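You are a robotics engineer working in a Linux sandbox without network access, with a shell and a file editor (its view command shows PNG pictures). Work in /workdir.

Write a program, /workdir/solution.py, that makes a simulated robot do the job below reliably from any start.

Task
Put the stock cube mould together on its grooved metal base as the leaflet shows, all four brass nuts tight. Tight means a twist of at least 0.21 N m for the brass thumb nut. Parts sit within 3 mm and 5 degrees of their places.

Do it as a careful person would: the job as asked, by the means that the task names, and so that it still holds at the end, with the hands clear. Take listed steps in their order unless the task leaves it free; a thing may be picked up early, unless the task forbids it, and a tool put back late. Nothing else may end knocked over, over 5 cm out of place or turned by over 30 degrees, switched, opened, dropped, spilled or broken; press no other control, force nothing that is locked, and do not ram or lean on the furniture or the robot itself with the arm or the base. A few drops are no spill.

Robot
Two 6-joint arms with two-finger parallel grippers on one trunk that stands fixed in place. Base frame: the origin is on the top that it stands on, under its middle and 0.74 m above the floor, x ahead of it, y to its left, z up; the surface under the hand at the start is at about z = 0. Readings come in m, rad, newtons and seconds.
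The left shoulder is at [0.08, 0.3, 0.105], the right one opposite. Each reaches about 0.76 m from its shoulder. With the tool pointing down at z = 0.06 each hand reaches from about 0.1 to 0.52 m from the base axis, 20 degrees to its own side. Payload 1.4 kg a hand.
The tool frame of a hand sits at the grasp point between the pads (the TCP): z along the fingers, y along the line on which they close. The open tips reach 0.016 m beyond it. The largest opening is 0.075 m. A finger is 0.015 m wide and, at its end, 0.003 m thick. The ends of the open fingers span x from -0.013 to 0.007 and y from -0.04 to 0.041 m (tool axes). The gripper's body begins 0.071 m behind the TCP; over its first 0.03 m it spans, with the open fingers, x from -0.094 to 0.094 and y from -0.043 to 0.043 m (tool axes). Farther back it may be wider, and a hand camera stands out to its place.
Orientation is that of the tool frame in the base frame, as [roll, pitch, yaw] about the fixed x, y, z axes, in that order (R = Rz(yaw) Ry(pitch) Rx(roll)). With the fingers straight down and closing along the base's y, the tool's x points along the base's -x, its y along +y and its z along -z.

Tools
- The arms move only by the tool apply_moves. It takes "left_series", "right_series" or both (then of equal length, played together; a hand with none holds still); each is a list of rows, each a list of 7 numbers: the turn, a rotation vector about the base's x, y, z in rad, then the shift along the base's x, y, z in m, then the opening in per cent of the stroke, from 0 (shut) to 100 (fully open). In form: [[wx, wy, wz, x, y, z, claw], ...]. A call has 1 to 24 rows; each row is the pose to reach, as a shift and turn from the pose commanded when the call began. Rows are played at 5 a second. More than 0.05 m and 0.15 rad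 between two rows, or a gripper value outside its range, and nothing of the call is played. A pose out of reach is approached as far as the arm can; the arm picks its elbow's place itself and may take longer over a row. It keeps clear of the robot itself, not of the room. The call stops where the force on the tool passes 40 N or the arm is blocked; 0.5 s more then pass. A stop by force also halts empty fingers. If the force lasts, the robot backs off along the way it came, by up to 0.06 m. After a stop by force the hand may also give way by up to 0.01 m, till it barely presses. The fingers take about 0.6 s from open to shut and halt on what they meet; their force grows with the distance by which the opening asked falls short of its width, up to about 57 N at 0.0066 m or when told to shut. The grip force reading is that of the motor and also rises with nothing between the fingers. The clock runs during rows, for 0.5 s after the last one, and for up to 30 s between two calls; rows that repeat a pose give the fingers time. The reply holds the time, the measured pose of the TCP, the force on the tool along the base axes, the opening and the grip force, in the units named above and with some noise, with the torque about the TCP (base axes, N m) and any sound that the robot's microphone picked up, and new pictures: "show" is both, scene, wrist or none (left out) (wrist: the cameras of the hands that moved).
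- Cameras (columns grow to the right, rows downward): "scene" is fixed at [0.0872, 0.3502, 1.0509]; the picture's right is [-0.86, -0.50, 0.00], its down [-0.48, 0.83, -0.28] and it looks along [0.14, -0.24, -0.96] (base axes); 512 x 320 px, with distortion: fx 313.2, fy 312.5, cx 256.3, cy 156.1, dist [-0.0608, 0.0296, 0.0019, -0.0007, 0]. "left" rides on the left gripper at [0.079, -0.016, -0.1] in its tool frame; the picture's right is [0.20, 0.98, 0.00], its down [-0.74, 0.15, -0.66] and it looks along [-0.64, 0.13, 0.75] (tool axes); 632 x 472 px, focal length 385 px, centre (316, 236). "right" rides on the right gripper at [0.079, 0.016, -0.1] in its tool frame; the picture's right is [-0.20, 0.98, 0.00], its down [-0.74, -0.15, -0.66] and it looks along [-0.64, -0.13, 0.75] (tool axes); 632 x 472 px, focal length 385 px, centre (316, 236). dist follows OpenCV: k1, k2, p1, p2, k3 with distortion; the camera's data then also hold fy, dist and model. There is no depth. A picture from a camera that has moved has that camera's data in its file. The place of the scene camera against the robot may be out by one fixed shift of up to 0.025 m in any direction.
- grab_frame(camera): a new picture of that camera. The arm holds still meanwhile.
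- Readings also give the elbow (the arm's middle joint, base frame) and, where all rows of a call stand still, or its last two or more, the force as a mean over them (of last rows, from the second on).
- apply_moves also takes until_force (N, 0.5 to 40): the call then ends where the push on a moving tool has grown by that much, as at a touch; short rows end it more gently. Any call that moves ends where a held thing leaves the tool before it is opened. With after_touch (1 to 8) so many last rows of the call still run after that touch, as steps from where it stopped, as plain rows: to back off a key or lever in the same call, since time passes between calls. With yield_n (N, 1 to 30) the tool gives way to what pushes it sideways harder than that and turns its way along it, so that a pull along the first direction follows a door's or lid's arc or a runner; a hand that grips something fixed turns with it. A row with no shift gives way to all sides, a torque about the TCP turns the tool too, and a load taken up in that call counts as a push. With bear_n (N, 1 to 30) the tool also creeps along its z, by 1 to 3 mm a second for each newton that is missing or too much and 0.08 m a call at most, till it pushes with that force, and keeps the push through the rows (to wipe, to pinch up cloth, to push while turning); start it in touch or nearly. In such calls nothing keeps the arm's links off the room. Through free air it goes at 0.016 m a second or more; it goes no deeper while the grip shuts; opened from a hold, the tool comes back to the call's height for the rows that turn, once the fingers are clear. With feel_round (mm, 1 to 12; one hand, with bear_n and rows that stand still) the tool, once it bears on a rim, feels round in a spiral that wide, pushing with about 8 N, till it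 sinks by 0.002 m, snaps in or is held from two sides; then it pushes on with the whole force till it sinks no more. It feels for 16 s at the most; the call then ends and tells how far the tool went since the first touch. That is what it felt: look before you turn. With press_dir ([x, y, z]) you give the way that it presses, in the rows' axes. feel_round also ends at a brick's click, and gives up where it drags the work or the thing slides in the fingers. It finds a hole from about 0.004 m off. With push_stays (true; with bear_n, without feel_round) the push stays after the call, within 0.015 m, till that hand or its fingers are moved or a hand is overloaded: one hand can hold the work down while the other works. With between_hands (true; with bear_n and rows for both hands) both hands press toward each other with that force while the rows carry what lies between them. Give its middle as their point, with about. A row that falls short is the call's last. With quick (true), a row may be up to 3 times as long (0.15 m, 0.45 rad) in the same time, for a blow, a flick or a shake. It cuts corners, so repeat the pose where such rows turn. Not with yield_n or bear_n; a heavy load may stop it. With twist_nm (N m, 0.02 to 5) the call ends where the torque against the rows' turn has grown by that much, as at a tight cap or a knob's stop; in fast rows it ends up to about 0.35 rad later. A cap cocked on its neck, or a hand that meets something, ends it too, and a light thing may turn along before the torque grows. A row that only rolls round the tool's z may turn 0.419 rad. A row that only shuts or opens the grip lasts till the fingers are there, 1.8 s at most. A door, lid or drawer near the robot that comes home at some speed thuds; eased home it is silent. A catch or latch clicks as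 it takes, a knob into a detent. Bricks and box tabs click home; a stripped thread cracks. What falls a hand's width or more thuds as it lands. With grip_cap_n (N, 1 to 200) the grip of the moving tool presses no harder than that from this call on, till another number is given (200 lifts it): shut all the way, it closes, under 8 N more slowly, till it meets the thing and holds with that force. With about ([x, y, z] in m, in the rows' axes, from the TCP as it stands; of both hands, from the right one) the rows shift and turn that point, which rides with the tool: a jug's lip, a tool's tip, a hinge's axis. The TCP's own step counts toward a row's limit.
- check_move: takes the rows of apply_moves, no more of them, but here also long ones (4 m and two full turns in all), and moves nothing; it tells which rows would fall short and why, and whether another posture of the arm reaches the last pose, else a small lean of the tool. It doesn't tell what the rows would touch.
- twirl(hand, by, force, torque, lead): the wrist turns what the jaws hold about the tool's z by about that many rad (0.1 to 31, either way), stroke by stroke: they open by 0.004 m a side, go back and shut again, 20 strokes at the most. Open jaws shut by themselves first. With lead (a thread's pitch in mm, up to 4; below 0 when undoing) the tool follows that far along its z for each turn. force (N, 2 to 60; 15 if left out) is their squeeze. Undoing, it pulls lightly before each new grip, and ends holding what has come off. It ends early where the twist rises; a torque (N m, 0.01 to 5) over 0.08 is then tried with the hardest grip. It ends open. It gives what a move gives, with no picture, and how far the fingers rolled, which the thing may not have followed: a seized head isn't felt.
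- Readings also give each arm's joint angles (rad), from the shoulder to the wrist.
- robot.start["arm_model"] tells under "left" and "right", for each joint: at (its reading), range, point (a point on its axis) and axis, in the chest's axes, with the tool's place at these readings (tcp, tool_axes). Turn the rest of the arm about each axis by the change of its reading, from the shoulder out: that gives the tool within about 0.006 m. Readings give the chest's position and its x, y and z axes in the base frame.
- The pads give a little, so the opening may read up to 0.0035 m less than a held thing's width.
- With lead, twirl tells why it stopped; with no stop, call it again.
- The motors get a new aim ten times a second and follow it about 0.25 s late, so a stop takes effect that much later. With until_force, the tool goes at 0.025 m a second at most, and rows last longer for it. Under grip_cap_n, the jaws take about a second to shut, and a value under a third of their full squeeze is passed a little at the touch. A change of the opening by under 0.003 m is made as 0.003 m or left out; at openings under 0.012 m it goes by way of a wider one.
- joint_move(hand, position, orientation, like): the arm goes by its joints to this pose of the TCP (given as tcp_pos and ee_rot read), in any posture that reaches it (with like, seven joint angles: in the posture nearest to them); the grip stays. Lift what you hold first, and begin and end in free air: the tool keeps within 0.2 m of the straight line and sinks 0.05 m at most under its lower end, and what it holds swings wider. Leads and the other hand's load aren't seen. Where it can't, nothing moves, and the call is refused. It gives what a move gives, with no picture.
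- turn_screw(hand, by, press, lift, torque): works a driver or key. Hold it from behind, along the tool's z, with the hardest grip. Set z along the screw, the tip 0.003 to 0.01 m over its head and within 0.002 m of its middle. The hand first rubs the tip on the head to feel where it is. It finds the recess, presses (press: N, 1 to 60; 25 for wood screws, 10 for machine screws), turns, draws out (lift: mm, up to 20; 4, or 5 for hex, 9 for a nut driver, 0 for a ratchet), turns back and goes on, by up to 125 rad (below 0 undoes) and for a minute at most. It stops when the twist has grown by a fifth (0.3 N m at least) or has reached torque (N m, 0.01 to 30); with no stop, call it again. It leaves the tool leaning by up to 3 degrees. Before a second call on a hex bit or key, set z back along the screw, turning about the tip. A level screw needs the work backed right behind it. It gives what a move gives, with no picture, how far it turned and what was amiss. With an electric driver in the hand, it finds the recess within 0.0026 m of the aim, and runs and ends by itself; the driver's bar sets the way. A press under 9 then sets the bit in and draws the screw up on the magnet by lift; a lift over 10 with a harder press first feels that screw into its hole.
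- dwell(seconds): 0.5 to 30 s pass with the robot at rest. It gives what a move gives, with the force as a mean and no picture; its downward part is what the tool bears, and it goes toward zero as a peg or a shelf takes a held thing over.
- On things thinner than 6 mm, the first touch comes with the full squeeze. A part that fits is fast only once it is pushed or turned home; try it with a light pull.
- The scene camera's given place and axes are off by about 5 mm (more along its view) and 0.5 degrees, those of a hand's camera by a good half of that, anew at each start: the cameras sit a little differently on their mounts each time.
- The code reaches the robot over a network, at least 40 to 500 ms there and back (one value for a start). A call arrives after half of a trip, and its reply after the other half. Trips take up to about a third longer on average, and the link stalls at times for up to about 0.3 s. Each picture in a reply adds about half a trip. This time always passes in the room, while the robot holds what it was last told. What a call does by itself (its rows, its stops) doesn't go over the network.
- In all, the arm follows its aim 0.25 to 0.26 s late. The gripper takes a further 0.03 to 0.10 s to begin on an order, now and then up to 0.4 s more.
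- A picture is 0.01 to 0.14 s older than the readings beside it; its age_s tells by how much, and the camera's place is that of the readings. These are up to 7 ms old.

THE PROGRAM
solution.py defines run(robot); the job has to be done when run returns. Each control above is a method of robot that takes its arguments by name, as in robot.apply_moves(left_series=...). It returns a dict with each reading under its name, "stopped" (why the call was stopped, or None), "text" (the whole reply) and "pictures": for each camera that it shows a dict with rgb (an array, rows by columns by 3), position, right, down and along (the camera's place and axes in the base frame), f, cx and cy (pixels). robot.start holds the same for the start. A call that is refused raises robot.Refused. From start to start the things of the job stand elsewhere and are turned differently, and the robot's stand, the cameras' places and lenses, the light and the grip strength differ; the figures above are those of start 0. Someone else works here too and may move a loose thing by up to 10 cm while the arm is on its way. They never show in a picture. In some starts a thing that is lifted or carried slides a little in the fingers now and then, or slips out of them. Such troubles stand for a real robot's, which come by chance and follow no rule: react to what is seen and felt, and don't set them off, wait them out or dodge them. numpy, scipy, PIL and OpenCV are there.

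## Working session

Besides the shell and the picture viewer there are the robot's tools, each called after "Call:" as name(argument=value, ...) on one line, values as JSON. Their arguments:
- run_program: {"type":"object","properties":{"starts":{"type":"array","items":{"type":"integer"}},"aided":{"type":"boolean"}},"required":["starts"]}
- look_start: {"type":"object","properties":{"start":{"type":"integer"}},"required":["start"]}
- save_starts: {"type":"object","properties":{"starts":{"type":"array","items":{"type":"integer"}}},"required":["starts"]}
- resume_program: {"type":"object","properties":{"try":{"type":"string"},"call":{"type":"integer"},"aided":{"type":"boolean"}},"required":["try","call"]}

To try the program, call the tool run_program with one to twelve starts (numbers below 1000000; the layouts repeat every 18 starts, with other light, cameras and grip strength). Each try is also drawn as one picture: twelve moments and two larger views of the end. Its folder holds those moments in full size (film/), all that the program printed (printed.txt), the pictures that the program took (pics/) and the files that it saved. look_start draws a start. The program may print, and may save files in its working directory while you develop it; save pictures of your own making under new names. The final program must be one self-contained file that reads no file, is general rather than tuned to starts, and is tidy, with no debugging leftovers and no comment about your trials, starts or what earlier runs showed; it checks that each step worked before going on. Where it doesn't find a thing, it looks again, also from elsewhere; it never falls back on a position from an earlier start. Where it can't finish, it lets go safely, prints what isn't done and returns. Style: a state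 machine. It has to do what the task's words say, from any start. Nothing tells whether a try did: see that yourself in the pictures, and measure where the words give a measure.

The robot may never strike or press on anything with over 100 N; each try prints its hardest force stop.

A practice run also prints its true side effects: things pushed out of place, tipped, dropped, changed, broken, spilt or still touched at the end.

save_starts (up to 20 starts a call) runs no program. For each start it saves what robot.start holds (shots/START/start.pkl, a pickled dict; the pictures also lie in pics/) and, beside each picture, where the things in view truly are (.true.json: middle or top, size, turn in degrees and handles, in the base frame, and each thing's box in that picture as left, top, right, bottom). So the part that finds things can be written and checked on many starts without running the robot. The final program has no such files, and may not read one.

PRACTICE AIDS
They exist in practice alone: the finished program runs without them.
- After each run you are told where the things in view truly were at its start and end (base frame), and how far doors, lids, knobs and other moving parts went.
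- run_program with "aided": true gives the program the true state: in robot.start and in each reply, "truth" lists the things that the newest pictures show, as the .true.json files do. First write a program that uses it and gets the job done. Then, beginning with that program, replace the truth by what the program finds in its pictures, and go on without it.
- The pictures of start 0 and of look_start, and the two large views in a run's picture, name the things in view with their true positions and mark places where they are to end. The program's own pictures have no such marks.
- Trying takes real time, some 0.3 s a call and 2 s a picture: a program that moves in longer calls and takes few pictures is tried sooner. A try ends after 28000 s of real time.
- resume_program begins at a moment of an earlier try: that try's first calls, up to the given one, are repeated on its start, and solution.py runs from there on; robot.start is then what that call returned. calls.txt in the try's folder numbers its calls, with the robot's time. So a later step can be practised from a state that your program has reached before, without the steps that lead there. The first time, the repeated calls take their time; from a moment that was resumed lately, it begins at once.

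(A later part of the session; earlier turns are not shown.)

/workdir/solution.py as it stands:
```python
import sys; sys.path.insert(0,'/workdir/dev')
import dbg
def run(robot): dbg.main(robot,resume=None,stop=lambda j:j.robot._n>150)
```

```bash
cd /workdir; cat src/80_job.py src/76_screw.py
```

```text
# ----------------------------------------------------------------------------------------------
# The job
# ----------------------------------------------------------------------------------------------

# Sweeps of the hands (radius and spin), each of which shows the table from another side.
SWEEPS = ((0.22, 0.0), (0.2, -1.4), (0.14, 0.0), (0.2, 1.4))
PATIENCE = 12
# Where the machine goes on to when one of its last states fails.
WAY_OUT = {"give_up": "set_down", "set_down": "clear", "clear": "report"}


class Job:
    """The state machine. Each state is a method that gives the name of the next one."""

    def __init__(self, robot):
        self.robot, self.bench = robot, Bench(robot)
        self.state = "survey"
        self.kind = self.wanted = self.plan = self.fitting = self.trouble = None
        self.detours = self.searches = self.sweeps = 0
        self.rounds = collections.Counter()

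    def run(self):
        while self.state:
            try:
                self.state = getattr(self, self.state)()
            except (Setback, self.robot.Refused) as trouble:
                print(f"{self.state}: {trouble}")
                self.trouble, self.detours = trouble, self.detours + 1
                self.state = WAY_OUT.get(self.state, "give_up" if self.detours > PATIENCE else "recover")

    def survey(self):
        for hand in self.bench.hands:
            hand.calibrate(self.robot.start["pictures"][hand.side])
        self.bench.glance(self.robot.start["pictures"]["scene"])
        self.bench.sweep()
        for kind in self.bench.missing():
            self.bench.visit_hints(kind)
        return "choose"

    def choose(self):
        """Finds the step that is due. A part that stays missing waits, as the others of its kind may be hiding it."""
        bench = self.bench
        self.kind = next((kind for kind in LEAFLET if bench.open_seats(kind)), None)
        needed = [bench.base] if bench.held() or not self.kind else [bench.base, *(part.root() for part in bench.things[self.kind])]
        self.wanted = next((thing.kind for thing in needed if thing.local is None), None)
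        if self.wanted == "base" or self.wanted and (self.searches < 2 or not self.at_hand()):
            return "search"
        return "consider" if self.kind else "screw"

    def at_hand(self):
        return [part for part in self.bench.belief.known(self.kind) if part not in self.bench.seated(self.kind)]

    def search(self):
        bench = self.bench
        bench.park()
        bench.glance(self.robot.grab_frame(camera="scene")["pictures"]["scene"])
        bench.visit_hints(self.wanted)
        if self.wanted in bench.missing():
            self.sweeps += 1
            if self.wanted in LOOKS:
                bench.sweep(*SWEEPS[(self.sweeps - 1) % len(SWEEPS)])
            bench.visit_hints(self.wanted, 0.09 + 0.07 * (self.searches % 3))
        if self.wanted in bench.missing():
            self.searches += 1
            raise Setback(f"a {self.wanted} is still missing")
        return "choose"

    def consider(self):
        """Plans the next move. What is held comes first, then what lies loose on the base."""
        bench, held = self.bench, self.bench.held()
        parts = [held] if held else self.at_hand()
        parts = [part for part in parts if covers(bench.base.shape, bench.base.pose(), part.pose())] or parts
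        seats = sorted(bench.open_seats(self.kind), key=lambda seat: -apart(where(seat), parts[0].root().pose()))
        seats = [seat for seat in seats if astray(parts[0], seat)[0] < 0.014] or seats
        plan = parts[0].kind == self.kind and bench.planner.plan(parts, seats[:1] if self.kind.endswith("slat") else seats)
        self.plan = plan or held and bench.planner.aside(held)
        if not self.plan:
            if not held:
                bench.forget(parts[0].root())
            raise Setback(f"no way was found to bring a {self.kind} to its place")
        self.fitting = Fitting(bench, self.plan)
        if not held:
            return "pick"
        return "carry" if self.plan.meeting is None else "hand_over"

    def pick(self):
        self.bench.pick(self.plan)
        return "consider" if self.plan.grip in SIDE_GRIPS[self.kind] else "carry"

    def hand_over(self):
        self.bench.hand_over(self.plan)
        return "carry"

    def carry(self):
        if not self.fitting.interlocked():
            self.fitting.carry()
        return "fit"

    def fit(self):
        self.fitting.fit()
        return "release"

    def release(self):
        self.fitting.release()
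        return "inspect"

    def inspect(self):
        self.fitting.inspect()
        if self.plan.target.seat:
            return "progress"
        self.detours += 1
        return "give_up" if self.detours > PATIENCE else "choose"

    def screw(self):
        """Goes round the nuts three times: to run them down, to tighten them, and to make sure that they stayed tight."""
        nut = min(self.bench.seated("nut"), key=lambda nut: (self.rounds[nut], nut.pose()[1, 3]))
        if self.rounds[nut] == 3:
            return "clear"
        if self.rounds[nut] == 0:
            Screwing(self.bench, nut).run_down()
        else:
            Screwing(self.bench, nut).tighten()
        self.rounds[nut] += 1
        return "progress"

    def progress(self):
        self.detours = self.searches = 0
        self.bench.planner.mishaps.clear()
        return "choose"

    def recover(self):
        bench = self.bench
        bench.planner.mishaps += [(hand, hand.pose()) for hand in bench.unparked]
        if bench.held() and self.fitting.interlocked():
            return "release"
        if isinstance(self.trouble, Lost) and self.trouble.part is bench.held():
            self.trouble.part.loosen(2 * SLIPPED)
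        elif isinstance(self.trouble, Lost):
            bench.forget(self.trouble.part)
        for hand in bench.unparked:
            bench.retreat(hand)
        return "choose"

    def give_up(self):
        """Puts a part that is still held into a rack or onto the table."""
        bench = self.bench
        if bench.held() and not self.fitting.interlocked():
            for hand in bench.unparked:
                bench.retreat(hand)
            bench.park()
            plan = bench.held() and bench.planner.aside(bench.held())
            if not plan:
                return "set_down"
            self.fitting = Fitting(bench, plan)
            self.fitting.carry()
            self.fitting.fit()
        if bench.held():
            self.fitting.release()
        return "clear"

    def set_down(self):
        """Lowers a part that couldn't be put away until it touches something."""
        if part := self.bench.held():
            hand = part.parent
            hand.go(raised(hand.pose(), -apply(hand.pose(), hand.loaded_points())[:, 2].min()), 0.005, until_force=6)
        return "clear"

    def clear(self):
        for hand in self.bench.unparked:
            hand.held = None
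            self.bench.retreat(hand)
        self.bench.park()
        return "report"

    def report(self):
        undone = [f"{count} x {kind} not in place" for kind in LEAFLET if (count := len(self.bench.open_seats(kind)))]
        if loose := sum(self.rounds[nut] < 2 for nut in self.bench.things["nut"]):
            undone.append(f"{loose} x nut not tight")
        print("Not done: " + ", ".join(undone) if undone else "The mould is together and its four nuts are tight.")


def run(robot):
    Job(robot).run()


# ----------------------------------------------------------------------------------------------
# Turning a nut on its stud
# ----------------------------------------------------------------------------------------------

# Twists as the wrist reads them (N m), which is about 0.1 more than the nut bears.
SNUG, FIRM, TIGHT = 0.2, 0.3, 0.42


class Screwing:
    def __init__(self, bench, nut):
        self.bench, self.nut = bench, nut
        self.hand, self.grip, self.yaws = bench.planner.strokes(nut)

    def goal(self, yaw, height=0.0):
        return raised(flat(*self.nut.pose()[:3, 3], yaw) @ self.grip.tool, height)

    def look(self):
        nut = self.nut
        if not self.bench.sight(self.hand, nut, alone=[nut], doubts=[{nut: spread((0, 0, 0.003), 0)}]):
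            self.bench.watch(self.hand, nut)
        nut.seat = flat(*nut.seat[:2, 3], np.clip(nut.local[2, 3], BAR_TOP, NUT_START))

    def approach(self):
        middle = np.median(self.yaws)
        self.bench.travel(self.hand, self.goal(middle, 0.025), self.grip.opening)
        self.look()
        self.hand.go(self.goal(middle))

    def wind_up(self):
        """Swings the open fingers back to where a stroke begins, and centres them on the nut."""
        hand, yaws = self.hand, self.yaws
        now = wrap(yaw_of(hand.pose() @ inverse(self.grip.tool)) - yaws.mean()) + yaws.mean()
        hand.trace([self.goal(yaw) for yaw in yaws[yaws >= min(now, yaws[0])][::3][::-1]], speed=3)
        self.bench.aim(hand, lambda: self.goal(yaws[0]), self.look, side=0.0025, height=0.002, lean=0.03, yaw=0.1)

    def let_go(self):
        self.hand.relax()
        self.hand.open_to(self.grip.opening, 2, grip_cap_n=200)

    def run_down(self):
        """Spins the nut down to just over its bar, with a light grip."""
        self.approach()
        for _ in range(int(70 / np.ptp(self.yaws))):
            self.wind_up()
            if self.nut.seat[2, 3] < BAR_TOP + 0.0013:
                return
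            self.hand.open_to(0, 3, grip_cap_n=25)
            self.hand.trace([self.goal(yaw) for yaw in self.yaws[::-3][::-1]], speed=3, touch=True)
            self.let_go()
        raise Setback("the nut doesn't run down")

    def twist(self):
        hand = self.hand
        return (hand.torque + np.cross(hand.pose()[:3, 3] - self.nut.pose()[:3, 3], hand.force))[2]

    def tighten(self):
        """Turns the nut on with the hardest grip, a bit at a time, until it holds against the resting wrist.

        Weak fingers slip before the twist reads tight; then a long run of firm readings will do.
        """
        self.approach()
        firm = 0
        for _ in range(int(32 / np.ptp(self.yaws))):
            self.wind_up()
            self.hand.open_to(0, 3, grip_cap_n=200)
            yaws, count = self.yaws[1:], 2
            while len(yaws):
                self.hand.trace([self.goal(yaw) for yaw in yaws[:count]], touch=True)
                twist = self.twist()
                firm += twist > FIRM
                if twist > TIGHT or firm > 8:
                    self.let_go()
                    return
                yaws, count = yaws[count:], 3 if firm or twist > SNUG else 8
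            self.let_go()
        raise Setback("the nut doesn't get tight")
```

```bash
cd /workdir; cat src/00_head.py src/10_shapes.py
```

```text
"""Puts the stock cube mould together: long slats, cross slats, lid, clamp bars, thumb nuts.

The arms are soft and their readings are off, so every part is steered by the hand cameras. Edge
models of the parts are fitted to the pictures, and one Kalman filter keeps the poses of all parts
together with the errors of the arms and the cameras. The job itself is the state machine in Job.
"""
import collections
import contextlib
import functools
import itertools

import cv2
import numpy as np
from scipy.spatial.transform import Rotation

SIDES = ("left", "right")
EX, EY, EZ = np.eye(3)


class Setback(Exception):
    """A step did not work out."""


class OutOfReach(Setback):
    """An arm can't get to a pose."""


class Lost(Setback):
    """A part isn't where it was thought to be."""

    def __init__(self, part):
        super().__init__(f"the {part.kind} isn't where it was")
        self.part = part


# ----------------------------------------------------------------------------------------------
# Poses (4 x 4 matrices) and twists (shift first, then turn)
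# ----------------------------------------------------------------------------------------------

def skew(v):
    return np.array([[0, -v[2], v[1]], [v[2], 0, -v[0]], [-v[1], v[0], 0]])


def turn(w):
    angle = np.sqrt(w[0] ** 2 + w[1] ** 2 + w[2] ** 2)
    if angle < 1e-12:
        return np.eye(3)
    k = skew(w) / angle
    return np.eye(3) + np.sin(angle) * k + (1 - np.cos(angle)) * k @ k


def turn_of(R):
    v = 0.5 * np.array([R[2, 1] - R[1, 2], R[0, 2] - R[2, 0], R[1, 0] - R[0, 1]])
    sine, cosine = np.linalg.norm(v), (np.trace(R) - 1) / 2
    if cosine < -0.9:
        return Rotation.from_matrix(R).as_rotvec()
    return v if sine < 1e-9 else v * np.arctan2(sine, cosine) / sine


def pose(R, p):
    T = np.eye(4)
    T[:3, :3], T[:3, 3] = R, p
    return T


def inverse(T):
    return pose(T[:3, :3].T, -T[:3, :3].T @ T[:3, 3])


def flat(x=0.0, y=0.0, z=0.0, yaw=0.0):
    return pose(turn(EZ * yaw), (x, y, z))


def step(twist):
    return pose(turn(twist[3:]), twist[:3])


def twist_of(T):
    return np.r_[T[:3, 3], turn_of(T[:3, :3])]


def adjoint(T):
    A = np.zeros((6, 6))
    A[:3, :3] = A[3:, 3:] = T[:3, :3]
    A[:3, 3:] = skew(T[:3, 3]) @ T[:3, :3]
    return A


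def apply(T, points):
    return np.asarray(points) @ T[:3, :3].T + T[:3, 3]


def shifted(T, shift):
    return pose(T[:3, :3], T[:3, 3] + shift)


def raised(T, height):
    return shifted(T, EZ * height)


def yaw_of(T):
    return np.arctan2(-T[0, 1], T[1, 1])


def wrap(angle, period=2 * np.pi):
    return (angle + period / 2) % period - period / 2


def tool_down(point, yaw=0.0, tilt=0.0):
    """Fingers down with the camera looking along yaw; tilt leans the wrist back toward the camera."""
    return pose(turn(EZ * yaw) @ turn(-EY * tilt) @ np.diag([-1.0, 1.0, -1.0]), point)


def tilt_of(T):
    return np.arccos(np.clip(T[2, 2], -1, 1))


def apart(A, B):
    return np.linalg.norm(A[:2, 3] - B[:2, 3])


def orthonormal(R):
    u, _, vt = np.linalg.svd(R)
    return u @ vt


# ----------------------------------------------------------------------------------------------
# Models of the parts: x along the part, z up, origin in the middle of the underside
# ----------------------------------------------------------------------------------------------

TABLE, GREY, GREEN, WOOD, ORANGE, BRASS, DARK = range(7)
PITCH = 0.030
SLAT = 0.0025
BASE_TOP = 0.020
GROOVE_FLOOR = 0.012
GRID_TOP = 0.048
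LID_SKIRT, LID_TOP = 0.007, 0.013
BAR_FLOOR = GRID_TOP - LID_SKIRT + LID_TOP
BAR_TOP = BAR_FLOOR + 0.012
STUD_X, STUD_Y, STUD_TOP = 0.060, 0.080, 0.078
RACK_FLOOR, RACK_TOP = 0.007, 0.0155
NUT_RADIUS, NUT_COLLAR, NUT_HEIGHT = 0.0134, 0.006, 0.016
NUT_START = STUD_TOP - 0.005
FINGER_TIP = 0.016
STUDS = [(x, y) for x in (-STUD_X, STUD_X) for y in (-STUD_Y, STUD_Y)]
# The leaflet's steps, each with its seats on the base.
LEAFLET = {"long slat": [flat(0, (k - 1.5) * PITCH, GROOVE_FLOOR) for k in range(4)],
           "cross slat": [flat((k - 2.5) * PITCH, 0, BASE_TOP, np.pi / 2) for k in range(6)],
           "lid": [flat(0, 0, GRID_TOP - LID_SKIRT)],
           "bar": [flat(x, 0, BAR_FLOOR, np.pi / 2) for x in (-STUD_X, STUD_X)],
           "nut": [flat(x, y, NUT_START) for x, y in STUDS]}


class Shape:
    """Points on a part's edges and the boxes that fill it.

    A row of edges holds the point, the edge's direction, the normals of the two faces that meet
    there and a weight. Posts are upright cylinders, whose outline depends on the eye. Echoes are
    shifts that leave most of its edges on each other.
    """

    def __init__(self, size=None, colour=GREY, spacing=0.004):
        self.size, self.colour, self.spacing = size, colour, spacing
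        self.edges = np.zeros((0, 13))
        self.solids = np.zeros((0, 2, 3))
        self.posts, self.echoes = [], []

    def edge(self, a, b, face, other=None, weight=1.0):
        a, b = np.array(a, float), np.array(b, float)
        length = np.linalg.norm(b - a)
        count = max(1, round(length / self.spacing))
        along = (np.arange(count)[:, None] + 0.5) / count
        rest = np.r_[(b - a) / length, face, face if other is None else other, weight]
        self.edges = np.vstack([self.edges, np.hstack([a + along * (b - a), np.tile(rest, (count, 1))])])

    def solid(self, low, high):
        self.solids = np.concatenate([self.solids, [[low, high]]])

    def box(self, low, high, foot=0.3, weight=1.0):
        self.solid(low, high)
        ends, axes = np.array([low, high], float), np.eye(3)
        for k, u, v in itertools.product(range(3), (0, 1), (0, 1)):
            i, j = (k + 1) % 3, (k + 2) % 3
            a = ends[0].copy()
            a[i], a[j] = ends[u, i], ends[v, j]
            b = a.copy()
            b[k] = ends[1, k]
            share = foot if k != 2 and a[2] == ends[0, 2] else 1.0
            if share:
                self.edge(a, b, axes[i] * (2 * u - 1), axes[j] * (2 * v - 1), weight * share)

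    def slot(self, half_length, y, half_width, z, weight=1.0):
        for sign in (-1, 1):
            side = y + sign * half_width
            self.edge((-half_length, side, z), (half_length, side, z), EZ, weight=weight)
            end = sign * half_length
            self.edge((end, y - half_width, z), (end, y + half_width, z), EZ, weight=2 * weight)

    def ring(self, x, y, z, radius, count, rim=True, face=EZ, weight=1.0):
        angle = np.arange(count) * 2 * np.pi / count
        out = np.c_[np.cos(angle), np.sin(angle), 0 * angle]
        faces = np.tile(face, (count, 1))
        rows = np.c_[(x, y, z) + radius * out, np.cross(EZ, out), faces, out if rim else faces, np.full(count, weight)]
        self.edges = np.vstack([self.edges, rows])

    def post(self, x, y, radius, low, high):
        self.posts.append((x, y, radius, low, high))
        for a, b in ((0.92, 0.38), (0.7, 0.7), (0.38, 0.92))[(0 if radius > 0.01 else 1):(3 if radius > 0.01 else 2)]:
            self.solid((x - a * radius, y - b * radius, low), (x + a * radius, y + b * radius, high))

    def facing(self, eye):
        """The edge rows that are turned toward an eye (given in the part's frame)."""
        sight = eye - self.edges[:, :3]
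        sight /= np.linalg.norm(sight, axis=1)[:, None]
        cosine = np.maximum((sight * self.edges[:, 6:9]).sum(1), (sight * self.edges[:, 9:12]).sum(1))
        rows = [self.edges[cosine > 0.03]]
        for x, y, radius, low, high in self.posts:
            dx, dy = eye[0] - x, eye[1] - y
            if np.hypot(dx, dy) > 1.2 * radius:
                z = np.arange(low + 0.002, high - 0.001, self.spacing)
                for sign in (-1, 1):
                    angle = np.arctan2(dy, dx) + sign * np.arccos(radius / np.hypot(dx, dy))
                    row = np.tile(np.r_[x + radius * np.cos(angle), y + radius * np.sin(angle), 0, EZ, EZ, EZ, 1], (len(z), 1))
                    row[:, 2] = z
                    rows.append(row)
        return np.vstack(rows)

    def hides(self, points, eye):
        """Which points (in the part's frame) it hides from the eye."""
        if not len(self.solids) or not len(points):
            return np.zeros(len(points), bool)
        ray = eye - points
        ray = np.where(np.abs(ray) < 1e-9, 1e-9, ray)[:, None]
        one = (self.solids[None, :, 0] + 0.0003 - points[:, None]) / ray
        two = (self.solids[None, :, 1] - 0.0003 - points[:, None]) / ray
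        enter, leave = np.minimum(one, two).max(2), np.maximum(one, two).min(2)
        return ((leave > np.maximum(enter, 0.004)) & (enter < 1)).any(1)

    def outline(self):
        """Points on the edges of the box round the part."""
        length, width, height = self.size
        return np.array([(x, y, z) for x in np.linspace(-length / 2, length / 2, int(length / 0.025) + 2)
                         for y in np.linspace(-width / 2, width / 2, int(width / 0.025) + 2) for z in (0, height)])

    def gap(self, points):
        """How far points (in the part's frame) are from its boxes."""
        out = np.maximum(self.solids[None, :, 0] - points[:, None], points[:, None] - self.solids[None, :, 1])
        return (np.linalg.norm(np.maximum(out, 0), axis=2) + np.minimum(out.max(2), 0)).min(1)


def base_shape():
    shape = Shape((0.22, 0.19, BASE_TOP))
    shape.box((-0.11, -0.095, 0), (0.11, 0.095, BASE_TOP), foot=0.15)
    for k in range(4):
        shape.slot(0.0905, (k - 1.5) * PITCH, 0.003, BASE_TOP, 0.7)
    for x, y in STUDS:
        shape.post(x, y, 0.004, BASE_TOP + 0.006, STUD_TOP)
        shape.ring(x, y, STUD_TOP, 0.004, 10)
    return shape


def slat_shape(half_length, height, notches, upward, colour):
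    """A slat with notches that open upward or downward."""
    shape = Shape((2 * half_length, 2 * SLAT, height), colour, 0.003)
    mouth, back = (height, 0.0) if upward else (0.0, height)
    out = EZ if upward else -EZ
    root, chamfer = mouth - 0.0145 * out[2], 0.0013
    centres = (np.arange(notches) - (notches - 1) / 2) * PITCH
    marks = np.r_[-half_length, np.c_[centres - 0.003, centres + 0.003].ravel(), half_length]
    shape.solid((-half_length, -SLAT, min(root, back)), (half_length, SLAT, max(root, back)))
    for a, b in zip(marks[::2], marks[1::2]):
        inner = root - 0.001 * out[2]
        shape.solid((a, -SLAT, min(inner, mouth)), (b, SLAT, max(inner, mouth)))
        cut = [chamfer * (abs(x) < half_length) for x in (a, b)]
        for side in (-1, 1):
            shape.edge((a + cut[0], side * SLAT, mouth), (b - cut[1], side * SLAT, mouth), out, side * EY)
        for x, sign, c in ((a, -1, cut[0]), (b, 1, cut[1])):
            shape.edge((x - sign * c, -SLAT, mouth), (x - sign * c, SLAT, mouth), out, out if c else sign * EX)
            for side in (-1, 1):
                y = side * SLAT
                shape.edge((x, y, root if c else back), (x, y, mouth - c * out[2]), sign * EX, side * EY)
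    for side in (-1, 1):
        y = side * SLAT
        shape.edge((-half_length, y, back), (half_length, y, back), -out, side * EY)
        shape.edge((side * half_length, -SLAT, back), (side * half_length, SLAT, back), -out, side * EX, 2.0)
        for x in centres:
            shape.edge((x - 0.003, y, root), (x + 0.003, y, root), out, side * EY)
    return shape


def rack_shape(half_length, half_width, slots, pitch, slot_length):
    shape = Shape((2 * half_length, 2 * half_width, RACK_TOP), WOOD)
    shape.box((-half_length, -half_width, 0), (half_length, half_width, RACK_TOP), foot=0.15)
    shape.slots, shape.echoes = (np.arange(slots) - (slots - 1) / 2) * pitch, [-pitch * EY, pitch * EY]
    for y in shape.slots:
        shape.slot(slot_length / 2 + 0.001, y, 0.0033, RACK_TOP, 0.3)
    return shape


def lid_shape():
    shape = Shape((0.191, 0.131, LID_TOP), GREEN)
    shape.box((-0.0949, -0.0649, 0.0003), (0.0949, 0.0649, LID_TOP - 0.0001))
    shape.box((-0.023, -0.007, LID_TOP), (0.023, 0.007, 0.035), weight=0.7)
    return shape


def bar_shape():
    shape = Shape((0.19, 0.024, 0.012), WOOD, 0.003)
    shape.box((-0.095, -0.012, 0), (0.095, 0.012, 0.0118))
    shape.edges[np.abs(shape.edges[:, 0]) > 0.0945, 12] *= 1.5
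    shape.echoes = [0.006 * k * EX for k in range(-10, 11) if k]
    for x in (-STUD_Y, STUD_Y):
        shape.ring(x, 0, 0.012, 0.0055, 14, rim=False)
    return shape


def nut_shape():
    shape = Shape((2 * NUT_RADIUS, 2 * NUT_RADIUS, NUT_HEIGHT), BRASS, 0.002)
    shape.post(0, 0, NUT_RADIUS, NUT_COLLAR, NUT_HEIGHT)
    shape.solid((-0.007, -0.007, 0), (0.007, 0.007, NUT_COLLAR + 0.001))
    shape.ring(0, 0, NUT_HEIGHT, NUT_RADIUS, 48)
    shape.ring(0, 0, NUT_COLLAR, NUT_RADIUS, 48, face=-EZ, weight=0.5)
    shape.ring(0, 0, NUT_HEIGHT, 0.0043, 18, rim=False)
    shape.ring(0, 0, 0, 0.0043, 18, rim=False, face=-EZ)
    shape.ring(0, 0, 0, 0.008, 28, rim=False, face=-EZ, weight=0.5)
    return shape


# A finger's corners in tool axes, with y counted outward from its pad.
FINGER = dict(tip=(0.0056, 0.0001, 0.016), tip_out=(0.0059, 0.0027, 0.0159), knee=(0.0059, 0.0077, -0.0113),
              root_out=(0.0062, 0.0216, -0.045), root=(0.0057, 0.0026, -0.045), heel=(-0.0074, -0.0001, 0.0145),
              back=(-0.0459, 0.0019, -0.03))


def finger_point(corner, side, opening):
    return np.array([corner[0], side * (opening / 2 + corner[1]), corner[2]])


def fingers_shape(opening):
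    shape = Shape(colour=DARK, spacing=0.002)
    for side in (-1, 1):
        at = {name: finger_point(corner, side, opening) for name, corner in FINGER.items()}
        for a, b, face, weight in (("tip", "tip_out", EX, 3), ("tip_out", "knee", EX, 1), ("knee", "root_out", EX, 0.3),
                                   ("tip", "root", side * EY, 0.5), ("tip", "heel", -side * EY, 1),
                                   ("heel", "back", -side * EY, 0.5)):
            shape.edge(at[a], at[b], face, weight=weight)
    return shape


def finger_hulls(opening):
    """Convex pieces that cover both fingers as the hand's camera sees them."""
    point = [FINGER[name] for name in ("tip", "tip_out", "heel", "knee")]
    knee = [FINGER["knee"], (0.006, 0.001, -0.0113), (-0.031, 0.001, -0.0113), (-0.031, 0.0077, -0.0113)]
    root = [(0.007, 0.002, -0.062), (0.007, 0.03, -0.058), (-0.075, 0.002, -0.062), (-0.075, 0.03, -0.062)]
    return [np.array([finger_point(corner, side, opening) for corner in piece])
            for side in (-1, 1) for piece in (point + knee, knee + root)]


def gripper_points(opening, camera):
    """Points on the outside of the fingers, the gripper's body and the camera, in tool axes."""
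    points = []
    for z in np.r_[0.016:-0.02:-0.006, -0.03:-0.072:-0.01]:
        back = np.interp(-z, (-0.0145, 0.03, 0.071), (-0.0074, -0.046, -0.09))
        thick = np.interp(-z, (-0.016, 0.0113, 0.045), (0.003, 0.0077, 0.0216))
        for x in np.linspace(back, 0.006, int((0.006 - back) / 0.012) + 2):
            points += [(x, side * min(opening / 2 + y, 0.046), z) for side in (-1, 1) for y in (0, thick)]
    points += itertools.product(np.linspace(-0.094, 0.04, 8), np.linspace(-0.043, 0.043, 5), (-0.071,))
    points += itertools.product((-0.094, 0.04), (-0.043, 0, 0.043), (-0.1, -0.16))
    points += itertools.product((0.055, 0.08, 0.105), camera[1] + np.array([-0.023, 0, 0.023]), (-0.083, -0.105, -0.13))
    return np.array(points)


SHAPES = {"base": base_shape(), "long rack": rack_shape(0.1003, 0.0602, 4, 0.030, 0.18),
          "cross rack": rack_shape(0.0705, 0.096, 6, 0.032, 0.12), "long slat": slat_shape(0.09, 0.036, 6, True, GREY),
          "cross slat": slat_shape(0.06, 0.028, 4, False, ORANGE), "lid": lid_shape(), "bar": bar_shape(),
          "nut": nut_shape()}
```

```bash
cd /workdir; python3 dev/build.py; cp dev/core.py solution.py; wc solution.py; cat dev/build.py dev/mk.sh; cat dev/bar1.py | head -60
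```

```text
  2571  15464 132667 solution.py
import glob,sys
src=''.join(open(f).read() for f in sorted(glob.glob('/workdir/src/*.py')))
open('/workdir/dev/core.py','w').write(src)
#!/bin/bash
# usage: mk.sh 'stop expression' [checkpoint file] ; writes the dev solution.py
cd /workdir; python3 dev/build.py
R=None; [ -n "$2" ] && R="'/workdir/runs/$2'"
cat > solution.py <<F
import sys; sys.path.insert(0,'/workdir/dev')
import dbg
def run(robot): dbg.main(robot,resume=$R,stop=lambda j:$1)
F
from rp import *
import sys,glob,os,re
def cases(kind):
    for d in sorted(sum([glob.glob('/workdir/runs/'+a) for a in ('026*','027*','028*','031*','034*')],[])):
        if not os.path.exists(d+'/log.pkl') or not os.path.exists(d+'/dbg.txt'): continue
        txt=open(d+'/dbg.txt').read(); st=[(int(a),b) for a,b in re.findall(r'\[(\d+)\] STATE (\w+)',txt)]
        for n in map(int,re.findall(r"\[(\d+)\] PLAN \(.*'%s#.*'seat'"%kind,txt)):
            i=next(i for i,(a,b) in enumerate(st) if a>=n and b in('pick','carry','hand_over'))
            if [b for a,b in st[i:i+3]]==['pick','carry','fit'] and i+3<len(st): yield os.path.basename(d),st[i][0],st[i+1][0],st[i+3][0]
def replay(run,n0,nc,n1,verbose=False,looks=3):
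    j=job(run,n0); r=j.robot; b=j.bench; p=j.plan; h,part,grip=p.hand,p.part,p.grip; out=[]; first=True
    for k in range(n0+1,n1+1):
        if r.L[k][1]!='apply_moves' or h.side+'_series' not in r.L[k][2]: continue
        if not r.L[k][3].get('pictures'): h.read(r.get(k))
        else:
            r.n=k-1
            try:
                if k<nc:
                    b.watch(h,part)
                    if first: b.recount(h.picture,h,part.root()); first=False
                else: b.watch(h,b.base if apart(h.pose(),b.base.pose())<0.12 else None)
            except Lost: pass
            tr=r.L[k][3]['truth']; B=[u for u in tr if u['name']=='mould base']; c=apply(part.pose(),EZ*part.shape.size[2]/2)
            P=[u for u in tr if part.kind in u['name'] and np.linalg.norm(u['centre']-c)<0.03]
            if verbose: print(k,'inhand',mm(twist_of(inverse(h.pose()@inverse(grip.tool))@part.pose())),'sd',mm(b.belief.doubt(part,h.camera)),'play',mm(h.errors[16:]))
            if k>nc and B and P and apart(h.pose(),b.base.pose())<0.12:
                R=flat(yaw=yaw_of(h.pose()))[:3,:3]
                t=R.T@(np.array(P[0]['centre'])-B[0]['centre']+(0,0,.039)); e=R.T@(c-b.base.pose()[:3,3])
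                out.append(mm(e-t))
                if verbose: print('    err',mm(e-t),mm(b.belief.doubt(part,b.base)))
                if len(out)>=looks: break
        if k==nc:
            tips = inverse(grip.tool) @ grip.tips; goal=attitude(part) @ flat(yaw=p.spin) @ grip.tool
            slide = twist_of(inverse(h.pose() @ tips) @ goal @ tips) * (1, 0, 1, 0, 1, 0)
            part.seat, h.held, h.grip = None, part, grip
            part.put(h, tips @ step(slide) @ inverse(grip.tips), core.GRIPPED, grip.tips)
    return np.mean(out[-2:],0),h.side,grip.tilt,grip.tips[0,3],mm(b.belief.doubt(part,b.base))
if __name__=='__main__':
    exec(sys.argv[1]); A=[]
    for c in cases('bar'):
        e,s,t,x,sd=replay(*c); A.append(e); print(c[0],c[1],s[0],'%.1f %.0f'%(t,1000*x),e,sd[:1],flush=True)
    A=np.array(A); print('mean',A.mean(0).round(2).tolist(),'sd',A.std(0).round(2).tolist(),'max',np.abs(A).max(0))
```

```bash
cd /workdir; cat src/40_arm.py
```

```text
# ----------------------------------------------------------------------------------------------
# The arms: kinematics, their errors, and the moves that the robot is asked for
# ----------------------------------------------------------------------------------------------

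JOINTS = [0, 1, 3, 4, 5, 6]
STROKE = 0.075
FLIP = np.diag([-1.0, 1.0, -1.0])
# For each joint: how far its command must lead to overcome friction, its backlash (rad), its spring (N m / rad).
DEAD_BAND = np.array([0.006, 0.0115, 0.0095, 0.0105, 0.01, 0.0065])
BACKLASH = np.array([0.0023, 0.0, 0.0, 0.0007, 0.002, 0.0007])
STIFFNESS = np.array([90.0, 95.0, 95.0, 10.0, 11.0, 10.0])
# How far the readings may be off: by offsets of the joints, by the sag of four of them, and by play at the tool.
OFFSETS, SAGS, PLAY = (0.01, 0.012, 0.02, 0.05, 0.04, 0.06), (0.028, 0.03, 0.04, 0.03), spread(0.0012, 0.004)
PARKED = 1.35
# The robot as the left arm meets it, in rods (two ends and a radius): the mast and its foot, two plates, two shoulders.
RODS = np.array([(0, 0, 0.1, -0.18, 0, 0.5, 0.018), (0, 0, -0.01, 0, 0, 0, 0.064),
                 (0.06, 0.229, 0, 0.06, 0.371, 0, 0.056), (0.06, -0.229, 0, 0.06, -0.371, 0, 0.056),
                 (0.06, 0.3, 0, 0.06, 0.3, 0.13, 0.043), (0.06, -0.3, 0, 0.06, -0.3, 0.37, 0.055)])
AMPLE = 0.04


def row_between(A, B, claw):
    return [*turn_of(B[:3, :3] @ A[:3, :3].T).tolist(), *(B[:3, 3] - A[:3, 3]).tolist(), float(claw)]


class Chain:
    """A turning base, three pitch joints in one plane, a sideways wrist and a roll."""

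    def __init__(self, start, side):
        model = start["arm_model"][side]
        q, self.range = np.array(model["at"])[JOINTS], np.array(model["range"])[JOINTS]
        point, axis = np.array(model["point"])[JOINTS] + start["chest position"], np.array(model["axis"])[JOINTS]
        self.foot = point[0] * (1, 1, 0)
        self.sign = np.sign(axis[0, 2])
        outward = np.cross(axis[1], EZ)
        wrist = point[4] + axis[4] * (axis[4] @ (point[5] - point[4]))
        plane = np.array([[(p - self.foot) @ outward, p[2]] for p in (point[1], point[2], point[3], wrist)])
        links = np.diff(plane, axis=0)
        self.shoulder, self.lengths = plane[0], np.linalg.norm(links, axis=1)
        self.bends = wrap(np.arctan2(links[:, 0], links[:, 1]) - np.cumsum(q[1:4]))
        self.reach = np.array(model["tool_axes"]) @ (np.array(model["tcp"]) + start["chest position"] - wrist)

    def forward(self, q):
        """The tool's pose, and a point on and the direction of each joint's axis."""
        heading = turn(EZ * self.sign * q[0])
        angles = np.cumsum(q[1:4]) + self.bends
        plane = np.cumsum(np.r_[[self.shoulder], np.c_[np.sin(angles), np.cos(angles)] * self.lengths[:, None]], 0)
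        points = self.foot + plane[:, :1] * heading[:, 0] + plane[:, 1:] * EZ
        pitched = heading @ turn(EY * (q[1:4].sum() - np.pi))
        leaned = pitched @ turn(-EX * self.sign * (q[4] - np.pi / 2))
        R = leaned @ turn(-EZ * self.sign * q[5]) @ FLIP
        axes = np.array([EZ * self.sign, *[heading[:, 1]] * 3, -self.sign * pitched[:, 0], -self.sign * leaned[:, 2]])
        return pose(R, points[3] + R @ self.reach), np.r_[[self.foot], points, points[3:]], axes

    def tool(self, q):
        return self.forward(q)[0]

    def slopes(self, q):
        """The shift and turn of the tool (base axes) that each joint makes."""
        T, points, axes = self.forward(q)
        return np.c_[np.cross(axes, T[:3, 3] - points), axes].T

    def solve(self, T):
        """The joint angles for a tool pose; out of reach, the elbow comes out straight."""
        wrist = T[:3, 3] - T[:3, :3] @ self.reach - self.foot
        heading = np.arctan2(wrist[1], wrist[0])
        R = turn(-EZ * heading) @ T[:3, :3] @ FLIP
        pitch, lean, roll = np.arctan2(R[0, 2], R[2, 2]), -np.arcsin(np.clip(R[1, 2], -1, 1)), np.arctan2(R[1, 0], R[1, 1])
        last = pitch + np.pi + self.bends[2]
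        span = np.array([np.hypot(wrist[0], wrist[1]), wrist[2]]) - self.shoulder
        span -= self.lengths[2] * np.array([np.sin(last), np.cos(last)])
        upper, lower = self.lengths[:2]
        cosine = (span @ span - upper ** 2 - lower ** 2) / (2 * upper * lower)
        elbow = np.arccos(np.clip(cosine, -1, 1))
        first = np.arctan2(span[0], span[1]) - np.arctan2(lower * np.sin(elbow), upper + lower * np.cos(elbow))
        q1 = first - self.bends[0]
        q2 = first + elbow - self.bends[1] - q1
        return np.array([self.sign * heading, q1, q2, pitch + np.pi - q1 - q2, np.pi / 2 - self.sign * lean, -self.sign * roll])

    def room(self, q):
        """The least angle that any joint has left, with a straight elbow counted as a limit."""
        return min((q - self.range[:, 0]).min(), (self.range[:, 1] - q).min(), (q[2] + self.bends[1] - self.bends[0] - 0.3) / 2)


class Hand:
    """One arm: where its tool truly is, as far as the filter knows, and how to send it somewhere."""

    def __init__(self, robot, belief, side):
        self.robot, self.belief, self.side = robot, belief, side
        self.chain = Chain(robot.start, side)
        self.outward = 1 if side == "left" else -1
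        # Joint offsets (6), the stand's pose (6), sag of four joints (4), passing play at the tool (6).
        self.errors = np.zeros(22)
        self.states = belief.enrol(self, 22)
        self.play_states = slice(self.states.stop - 6, self.states.stop)
        self.q, self.slack, self.friction = None, np.zeros(6), np.ones(6)
        self.held = self.grip = self.picture = None
        self.read(robot.start)
        self.command, self.claw = self.motors, 100.0
        # The offsets come to some degrees, yet the tool's point is read to some millimetres: the stand makes up for them.
        deviations = np.diag(np.r_[OFFSETS, spread(0.003, 0.015), SAGS, PLAY])
        deviations[6:9] -= self.chain.slopes(self.q)[:3] @ deviations[:6]
        belief.covariance[self.states, self.states] = deviations @ deviations.T
        self.camera = Frame(belief)
        self.camera.put(self, inverse(self.reading) @ Picture(robot.start["pictures"][side]).place, spread(0.0025, 0.004))
        self.fingers = Frame(belief)
        self.fingers.put(self, np.eye(4), spread(0.0001, 0.001))

    def nudge(self, change):
        self.errors = self.errors + change

    def save(self):
        return self.errors.copy()

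    def restore(self, errors):
        self.errors = errors.copy()

    def loosen(self, deviation):
        self.belief.covariance[self.play_states, self.play_states] += np.diag(deviation ** 2)

    def levers(self, q):
        """For joints 1 to 4, about how hard the arm's weight turns them."""
        T, points, axes = self.chain.forward(q)
        weight = (points[4] + T[:3, 3]) / 2
        return np.cross(weight - points[1:5], axes[1:5])[:, 2] - (0.3, 0.2, 0, 0)

    def bent(self, q):
        return q + self.errors[:6] + np.r_[0, self.errors[12:16] * self.levers(q), 0]

    def stand(self):
        foot = pose(np.eye(3), self.chain.foot)
        return foot @ step(self.errors[6:12]) @ inverse(foot)

    def pose_at(self, q):
        return self.stand() @ self.chain.tool(self.bent(q)) @ step(self.errors[16:])

    def pose(self):
        return self.pose_at(self.q)

    def sensitivity(self):
        _, points, axes = self.chain.forward(self.bent(self.q))
        joints = adjoint(self.stand()) @ np.c_[np.cross(points, axes), axes].T
        twists = np.zeros((6, STATES))
        twists[:, self.states] = np.c_[joints, adjoint(pose(np.eye(3), self.chain.foot)),
                                       joints[:, 1:5] * self.levers(self.q), adjoint(self.pose())]
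        return twists

    def solve(self, T):
        """The joint readings at which the tool truly is at T, and the room that the joints have there."""
        bent = self.chain.solve(inverse(self.stand()) @ T @ inverse(step(self.errors[16:])))
        q = 2 * bent - self.bent(bent - self.errors[:6]) - self.errors[:6]
        return q, self.chain.room(q)

    def fade(self, kept):
        """Keeps only a share of what is known about the play at the tool."""
        play, covariance = self.play_states, self.belief.covariance
        self.errors[16:] *= kept
        covariance[play, :] *= kept
        covariance[:, play] *= kept
        covariance[play, play] += np.diag((1 - kept ** 2) * PLAY ** 2)

    def recall(self, q):
        """Thinks of the arm as standing at other readings, to study a picture that was taken there."""
        if q is not self.q:
            self.q = q
            self.fade(0.0)

    def read(self, reply):
        """Takes in the readings of a reply. The play at the tool changes as the arm moves."""
        side = self.side
        reading = pose(Rotation.from_euler("xyz", reply[side + "_ee_rot"]).as_matrix(), reply[side + "_tcp_pos"])
        self.motors = (self.chain.solve(reading) + np.array(reply[side + "_joint angles"])[JOINTS]) / 2
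        if self.q is None:
            self.q = self.motors
        else:
            self.q = np.clip(self.q, self.motors - BACKLASH, self.motors + BACKLASH)
            moved = twist_of(inverse(self.reading) @ reading)
            self.fade(np.exp(-np.linalg.norm(moved[:3]) / 0.04 - np.linalg.norm(moved[3:]) / 0.3 - 0.15))
        self.reading, self.opening = reading, reply[side + "_opening"]
        self.force, self.torque = np.array(reply[side + "_force"]), np.array(reply[side + "_ft_torque"])

    def play(self, changes, claws=None, touch=False, speed=1.0, **options):
        """Plays changes of the joint commands, in as many rows as they need."""
        start, command = self.q, self.command
        limits = self.chain.range + (0.012, -0.012)
        changes = [np.clip(command + change, *limits.T) - command for change in changes]
        rows = [(command, self.chain.tool(command), self.claw)]
        for change, claw in zip(changes, claws or [self.claw] * len(changes)):
            before = rows[-1]
            for count in itertools.count(1):
                postures = np.linspace(before[0], command + change, count + 1)[1:]
                poses = [before[1], *map(self.chain.tool, postures)]
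                gaps = np.array([twist_of(inverse(A) @ B) for A, B in zip(poses, poses[1:])])
                if max(np.linalg.norm(gaps[:, :3], axis=1).max() / 0.047, np.linalg.norm(gaps[:, 3:], axis=1).max() / 0.14,
                       np.abs(postures[0] - before[0]).max() / 0.2) < speed:
                    break
            rows += [(q, T, claw) for q, T in zip(postures, poses[1:])]
        if np.abs(rows[-1][0] - rows[-2][0]).max() > 0.06:
            rows.append(rows[-1])
        if speed > 1:
            options["quick"] = True
        while len(rows) > 1:
            series = [row_between(rows[0][1], T, claw) for _, T, claw in rows[1:25]]
            reply = self.robot.apply_moves(**{self.side + "_series": series}, **options)
            self.read(reply)
            rows = rows[len(series):]
            self.command, _, self.claw = rows[0]
            short = next((why for what, why in reply.items() if "out of reach" in what), None)
            if reply["stopped"] or short:
                ends = np.where(self.motors < self.chain.range.mean(1), *self.chain.range.T)
                self.command = np.where(np.abs(ends - self.motors) < 0.03, ends, self.motors) if short else self.motors
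                self.slack = self.command - self.motors
                raise (Setback if reply["stopped"] else OutOfReach)(f"{self.side} arm: {reply['stopped'] or short}")
        self.note_slack(start, changes, touch)
        if not touch and np.abs(self.command - self.q - self.slack).max() > 0.035 and np.linalg.norm(self.force) > 12:
            self.slack = self.command - self.q
            self.relax()
            raise Setback(f"the {self.side} arm has met something")

    def note_slack(self, start, changes, touch):
        """Keeps track of how far each command now leads its joint, and learns the dead bands."""
        steps = np.diff([np.zeros(6), *changes], axis=0)
        last = np.zeros(6)
        for one in steps:
            last = np.where(one * last >= 0, last + one, np.where(np.abs(one) > 0.002, one, last))
        way, band, steady = np.sign(last), self.dead_band(self.q), np.abs(changes[-1] - last) < 0.002
        driven = ((np.abs(last) > 2.3 * band) | steady & ((self.q - start) * way > 0.003)) & (not touch)
        self.q = np.where(driven, self.motors - way * BACKLASH, self.q)
        grown = changes[-1] - (self.q - start)
        if np.abs(changes[-1]).max() < 0.4 and (np.abs(self.slack) < 1.5 * band).all():
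            turned = driven & steady & (self.slack * way < -0.85 * band)
            self.friction += 0.15 * turned * (np.clip(self.friction * np.abs(grown) / band / 2, 0.4, 2.2) - self.friction)
        self.slack = self.slack + grown
        if not touch:
            self.slack = np.where(driven, way * band, np.clip(self.slack, -1.4 * band, 1.4 * band))

    def dead_band(self, q):
        """How far each command has to lead before its joint moves; the shoulder sticks more at long reach."""
        return DEAD_BAND * self.friction * (1, 1 + 1.8 * self.levers(q)[0], 1, 1, 1, 1)

    def follow(self, path, claws=None, pushes=None, **options):
        """Goes through these joint readings; each command leads by what the joint's friction swallows.

        With pushes (a force at the tool for each row, base axes) it also leads by what the springs give.
        """
        changes, before, band = [], self.q, self.dead_band(path[-1])
        slack = np.clip(self.slack, -band, band)
        for k, q in enumerate(path):
            way = q - before
            slack = np.where(np.abs(way) > 0.0015, np.sign(way) * band, slack)
            spring = 0.0 if pushes is None else pushes[k] @ self.chain.slopes(q)[:3] / STIFFNESS
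            changes.append(q - self.q + slack + spring - self.slack)
            before = np.where(np.abs(way) > 0.0015, q, before)
        self.play(changes, claws, **options)

    def relax(self):
        """Takes back whatever push the arm has built up."""
        self.follow([self.q], touch=True)

    def trace(self, poses, **options):
        self.follow([self.posture(T) for T in poses], **options)

    def posture(self, T):
        """The joint readings for a pose; the tool leans outward or inward about its point if only that reaches it."""
        out = (T[:3, 3] - self.chain.foot) * (1, 1, 0)
        axis = np.cross(out, EZ) / np.linalg.norm(out)
        for lean in sorted(np.arange(45, -30 if np.linalg.norm(out) < 0.25 else -1, -1) * 0.02, key=abs):
            q, _ = self.solve(pose(turn(axis * lean) @ T[:3, :3], T[:3, 3]))
            roll = np.clip(q[5], *(self.chain.range[5] + (0.035, -0.035)))
            if abs(roll - q[5]) < 0.15 and self.chain.room(np.r_[q[:5], roll]) > 0.03:
                return np.r_[q[:5], roll]
        raise OutOfReach(f"the {self.side} arm can't reach {T[:3, 3].round(3)}")

    def leeway(self, q):
        """About how far the gripper, its camera and the forearm are from where the robot would halt them, to spare itself."""
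        T, joints, _ = self.chain.forward(q)
        mirror = np.array([1, self.outward, 1])
        balls = np.r_[apply(T, mirror * [(-0.033, 0, -0.069), (0.085, -0.02, -0.117)]), np.linspace(*joints[2:4], 7)] * mirror
        rods = np.r_[RODS, [[*joints[1] * mirror, *joints[2] * mirror, 0.035]]]
        along, off = rods[:, 3:6] - rods[:, :3], balls[:, None] - rods[:, :3]
        share = np.clip((off * along).sum(2) / (along ** 2).sum(1), 0, 1)
        gaps = np.linalg.norm(off - share[..., None] * along, axis=2) - rods[:, 6]
        return min(gaps[0].min() - 0.071, gaps[1].min() - 0.025, gaps[2:, 0].min() - 0.042)

    def exits(self, T, height):
        """Poses at a height over T from which to swing away. Near the robot they also lie to the side, the roomiest first."""
        if min(self.leeway(self.solve(raised(T, z))[0]) for z in (height / 2, height)) > AMPLE:
            return [raised(T, height)]
        options = []
        for distance, angle in [(0, 0), *itertools.product((0.03, 0.06, 0.1), np.linspace(-1.6, 1.6, 5))]:
            shift = turn(EZ * angle) @ (distance, 0, height)
            with contextlib.suppress(OutOfReach):
                leeways = np.array([self.leeway(self.posture(shifted(T, share * shift))) for share in (1, 0.6, 0.3)])
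                options.append((np.exp(-leeways / 0.02).sum() + 10 * distance, shifted(T, shift)))
        return [over for _, over in sorted(options, key=lambda option: option[0])[:3]]

    def barred(self, path, since=0):
        """Whether the robot says that it would halt the arm on a way through some joint readings, from one of them on."""
        if min(map(self.leeway, path)) > AMPLE:
            return False
        commands = path + np.sign(np.diff([self.q, *path], axis=0)) * self.dead_band(path[-1])
        here, stride = self.chain.tool(self.command), 1 + (len(path) - 1) // 24
        series = [row_between(here, self.chain.tool(q), self.claw) for q in commands[::-stride][::-1]]
        text = self.robot.check_move(**{self.side + "_series": series})["text"]
        return any(f"row {row + 1}: the arm would meet the robot's body" in text for row in range(since, len(series)))

    def can_work_at(self, T):
        """Whether the robot would let the hand come down to a pose, from straight ahead, and move a little there."""
        stops = [raised(T, 0.06), raised(T, 0.03), *(shifted(T, 0.003 * (side - EZ)) for side in (EX, EY, -EX, -EY))]
        for over in self.exits(stops[0], 0.04):
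            last = [self.posture(stop) for stop in (over, *stops)]
            ahead = np.r_[0, last[0][1:]]
            if not self.barred([*np.linspace(self.q, ahead, 7)[1:], *np.linspace(ahead, last[0], 7)[1:], *last[1:]], 6):
                return True
        return False

    def line(self, goal, pace=0.03):
        """Poses along the straight way from here to a goal."""
        here = self.pose()
        shift, spin = goal[:3, 3] - here[:3, 3], turn_of(goal[:3, :3] @ here[:3, :3].T)
        count = int(max(np.linalg.norm(shift) / pace, np.linalg.norm(spin) / 0.13)) + 1
        return [pose(turn(spin * k / count) @ here[:3, :3], here[:3, 3] + shift * k / count) for k in range(1, count + 1)]

    def go(self, goal, pace=0.025, **options):
        self.trace(self.line(goal, pace), **options)

    def points(self, opening=None):
        return gripper_points(self.claw * STROKE / 100 if opening is None else opening, self.camera.local[:3, 3])

    def loaded_points(self):
        if self.held is None:
            return self.points()
        return np.r_[self.points(self.opening), apply(self.held.local, self.held.shape.outline())]

    def miss(self, goal):
        """Shift and turn (base axes) that are still missing to a pose."""
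        here = self.pose()
        return np.r_[goal[:3, 3] - here[:3, 3], turn_of(goal[:3, :3] @ here[:3, :3].T)]

    def settle(self, goal, side=0.001, height=0.0015, lean=0.015, yaw=0.008, tries=3):
        """Corrects the pose until it is within these bounds of the goal; gives the number of moves made."""
        goal, bounds = self.pose_at(self.posture(goal)), np.array([side, side, height, lean, lean, yaw])
        for done in range(tries):
            miss = self.miss(goal)
            if (np.abs(miss) < bounds).all():
                return done
            slopes = self.chain.slopes(self.q) / bounds[:, None]
            options, leads = [], self.slack / self.dead_band(self.q)
            for moving in itertools.product((False, True), repeat=6):
                change = np.zeros(6)
                if any(moving):
                    change[list(moving)] = np.linalg.lstsq(slopes[:, list(moving)], miss / bounds, rcond=None)[0]
                reverses = np.abs(np.sign(change) - leads) * moving
                cost = np.sum((miss / bounds - slopes @ change) ** 2) + 0.15 * sum(moving) + 0.1 * reverses.sum()
                options.append((cost, change))
            change = min(options, key=lambda option: option[0])[1]
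            if not change.any():
                return done
            self.follow([np.clip(self.q + change, *self.chain.range.T)])
        return tries

    def stance(self, heading, radius=0.14, spin=0.0):
        """A pose high over the table, at a heading counted from straight ahead toward the arm's own side."""
        heading *= self.outward
        return tool_down(self.chain.foot + (radius * np.cos(heading), radius * np.sin(heading), 0.15), heading + spin)

    def parked(self):
        return raised(self.stance(PARKED, 0.22), 0.06)

    def heading_to(self, T):
        return np.arctan2(T[1, 3] - self.chain.foot[1], T[0, 3] - self.chain.foot[0])

    def open_to(self, width, rows=1, **options):
        claw = float(np.clip(100 * width / STROKE, 0, 100))
        self.play([np.zeros(6)] * rows, [claw] * rows, touch=True, **options)

    def look(self):
        """A new picture of the hand's camera, with the gripper taken out of it."""
        reply = self.robot.apply_moves(**{self.side + "_series": [[0.0] * 6 + [self.claw]]}, show="wrist")
        before = self.q
        self.read(reply)
        self.slack = self.slack - (self.q - before)
        picture = self.picture = Picture(reply["pictures"][self.side])
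        picture.free[int(0.82 * picture.height):] = 0
        for hull in finger_hulls(self.opening):
            picture.block(apply(inverse(self.camera.local), hull), 5)
        return picture

    def calibrate(self, data):
        """Finds the camera's place on the hand from the fingers in its picture."""
        picture = Picture(data)
        self.fingers.shape = fingers_shape(self.opening)
        self.belief.observe(picture, self.camera, [self.fingers], [[self.fingers]])
```

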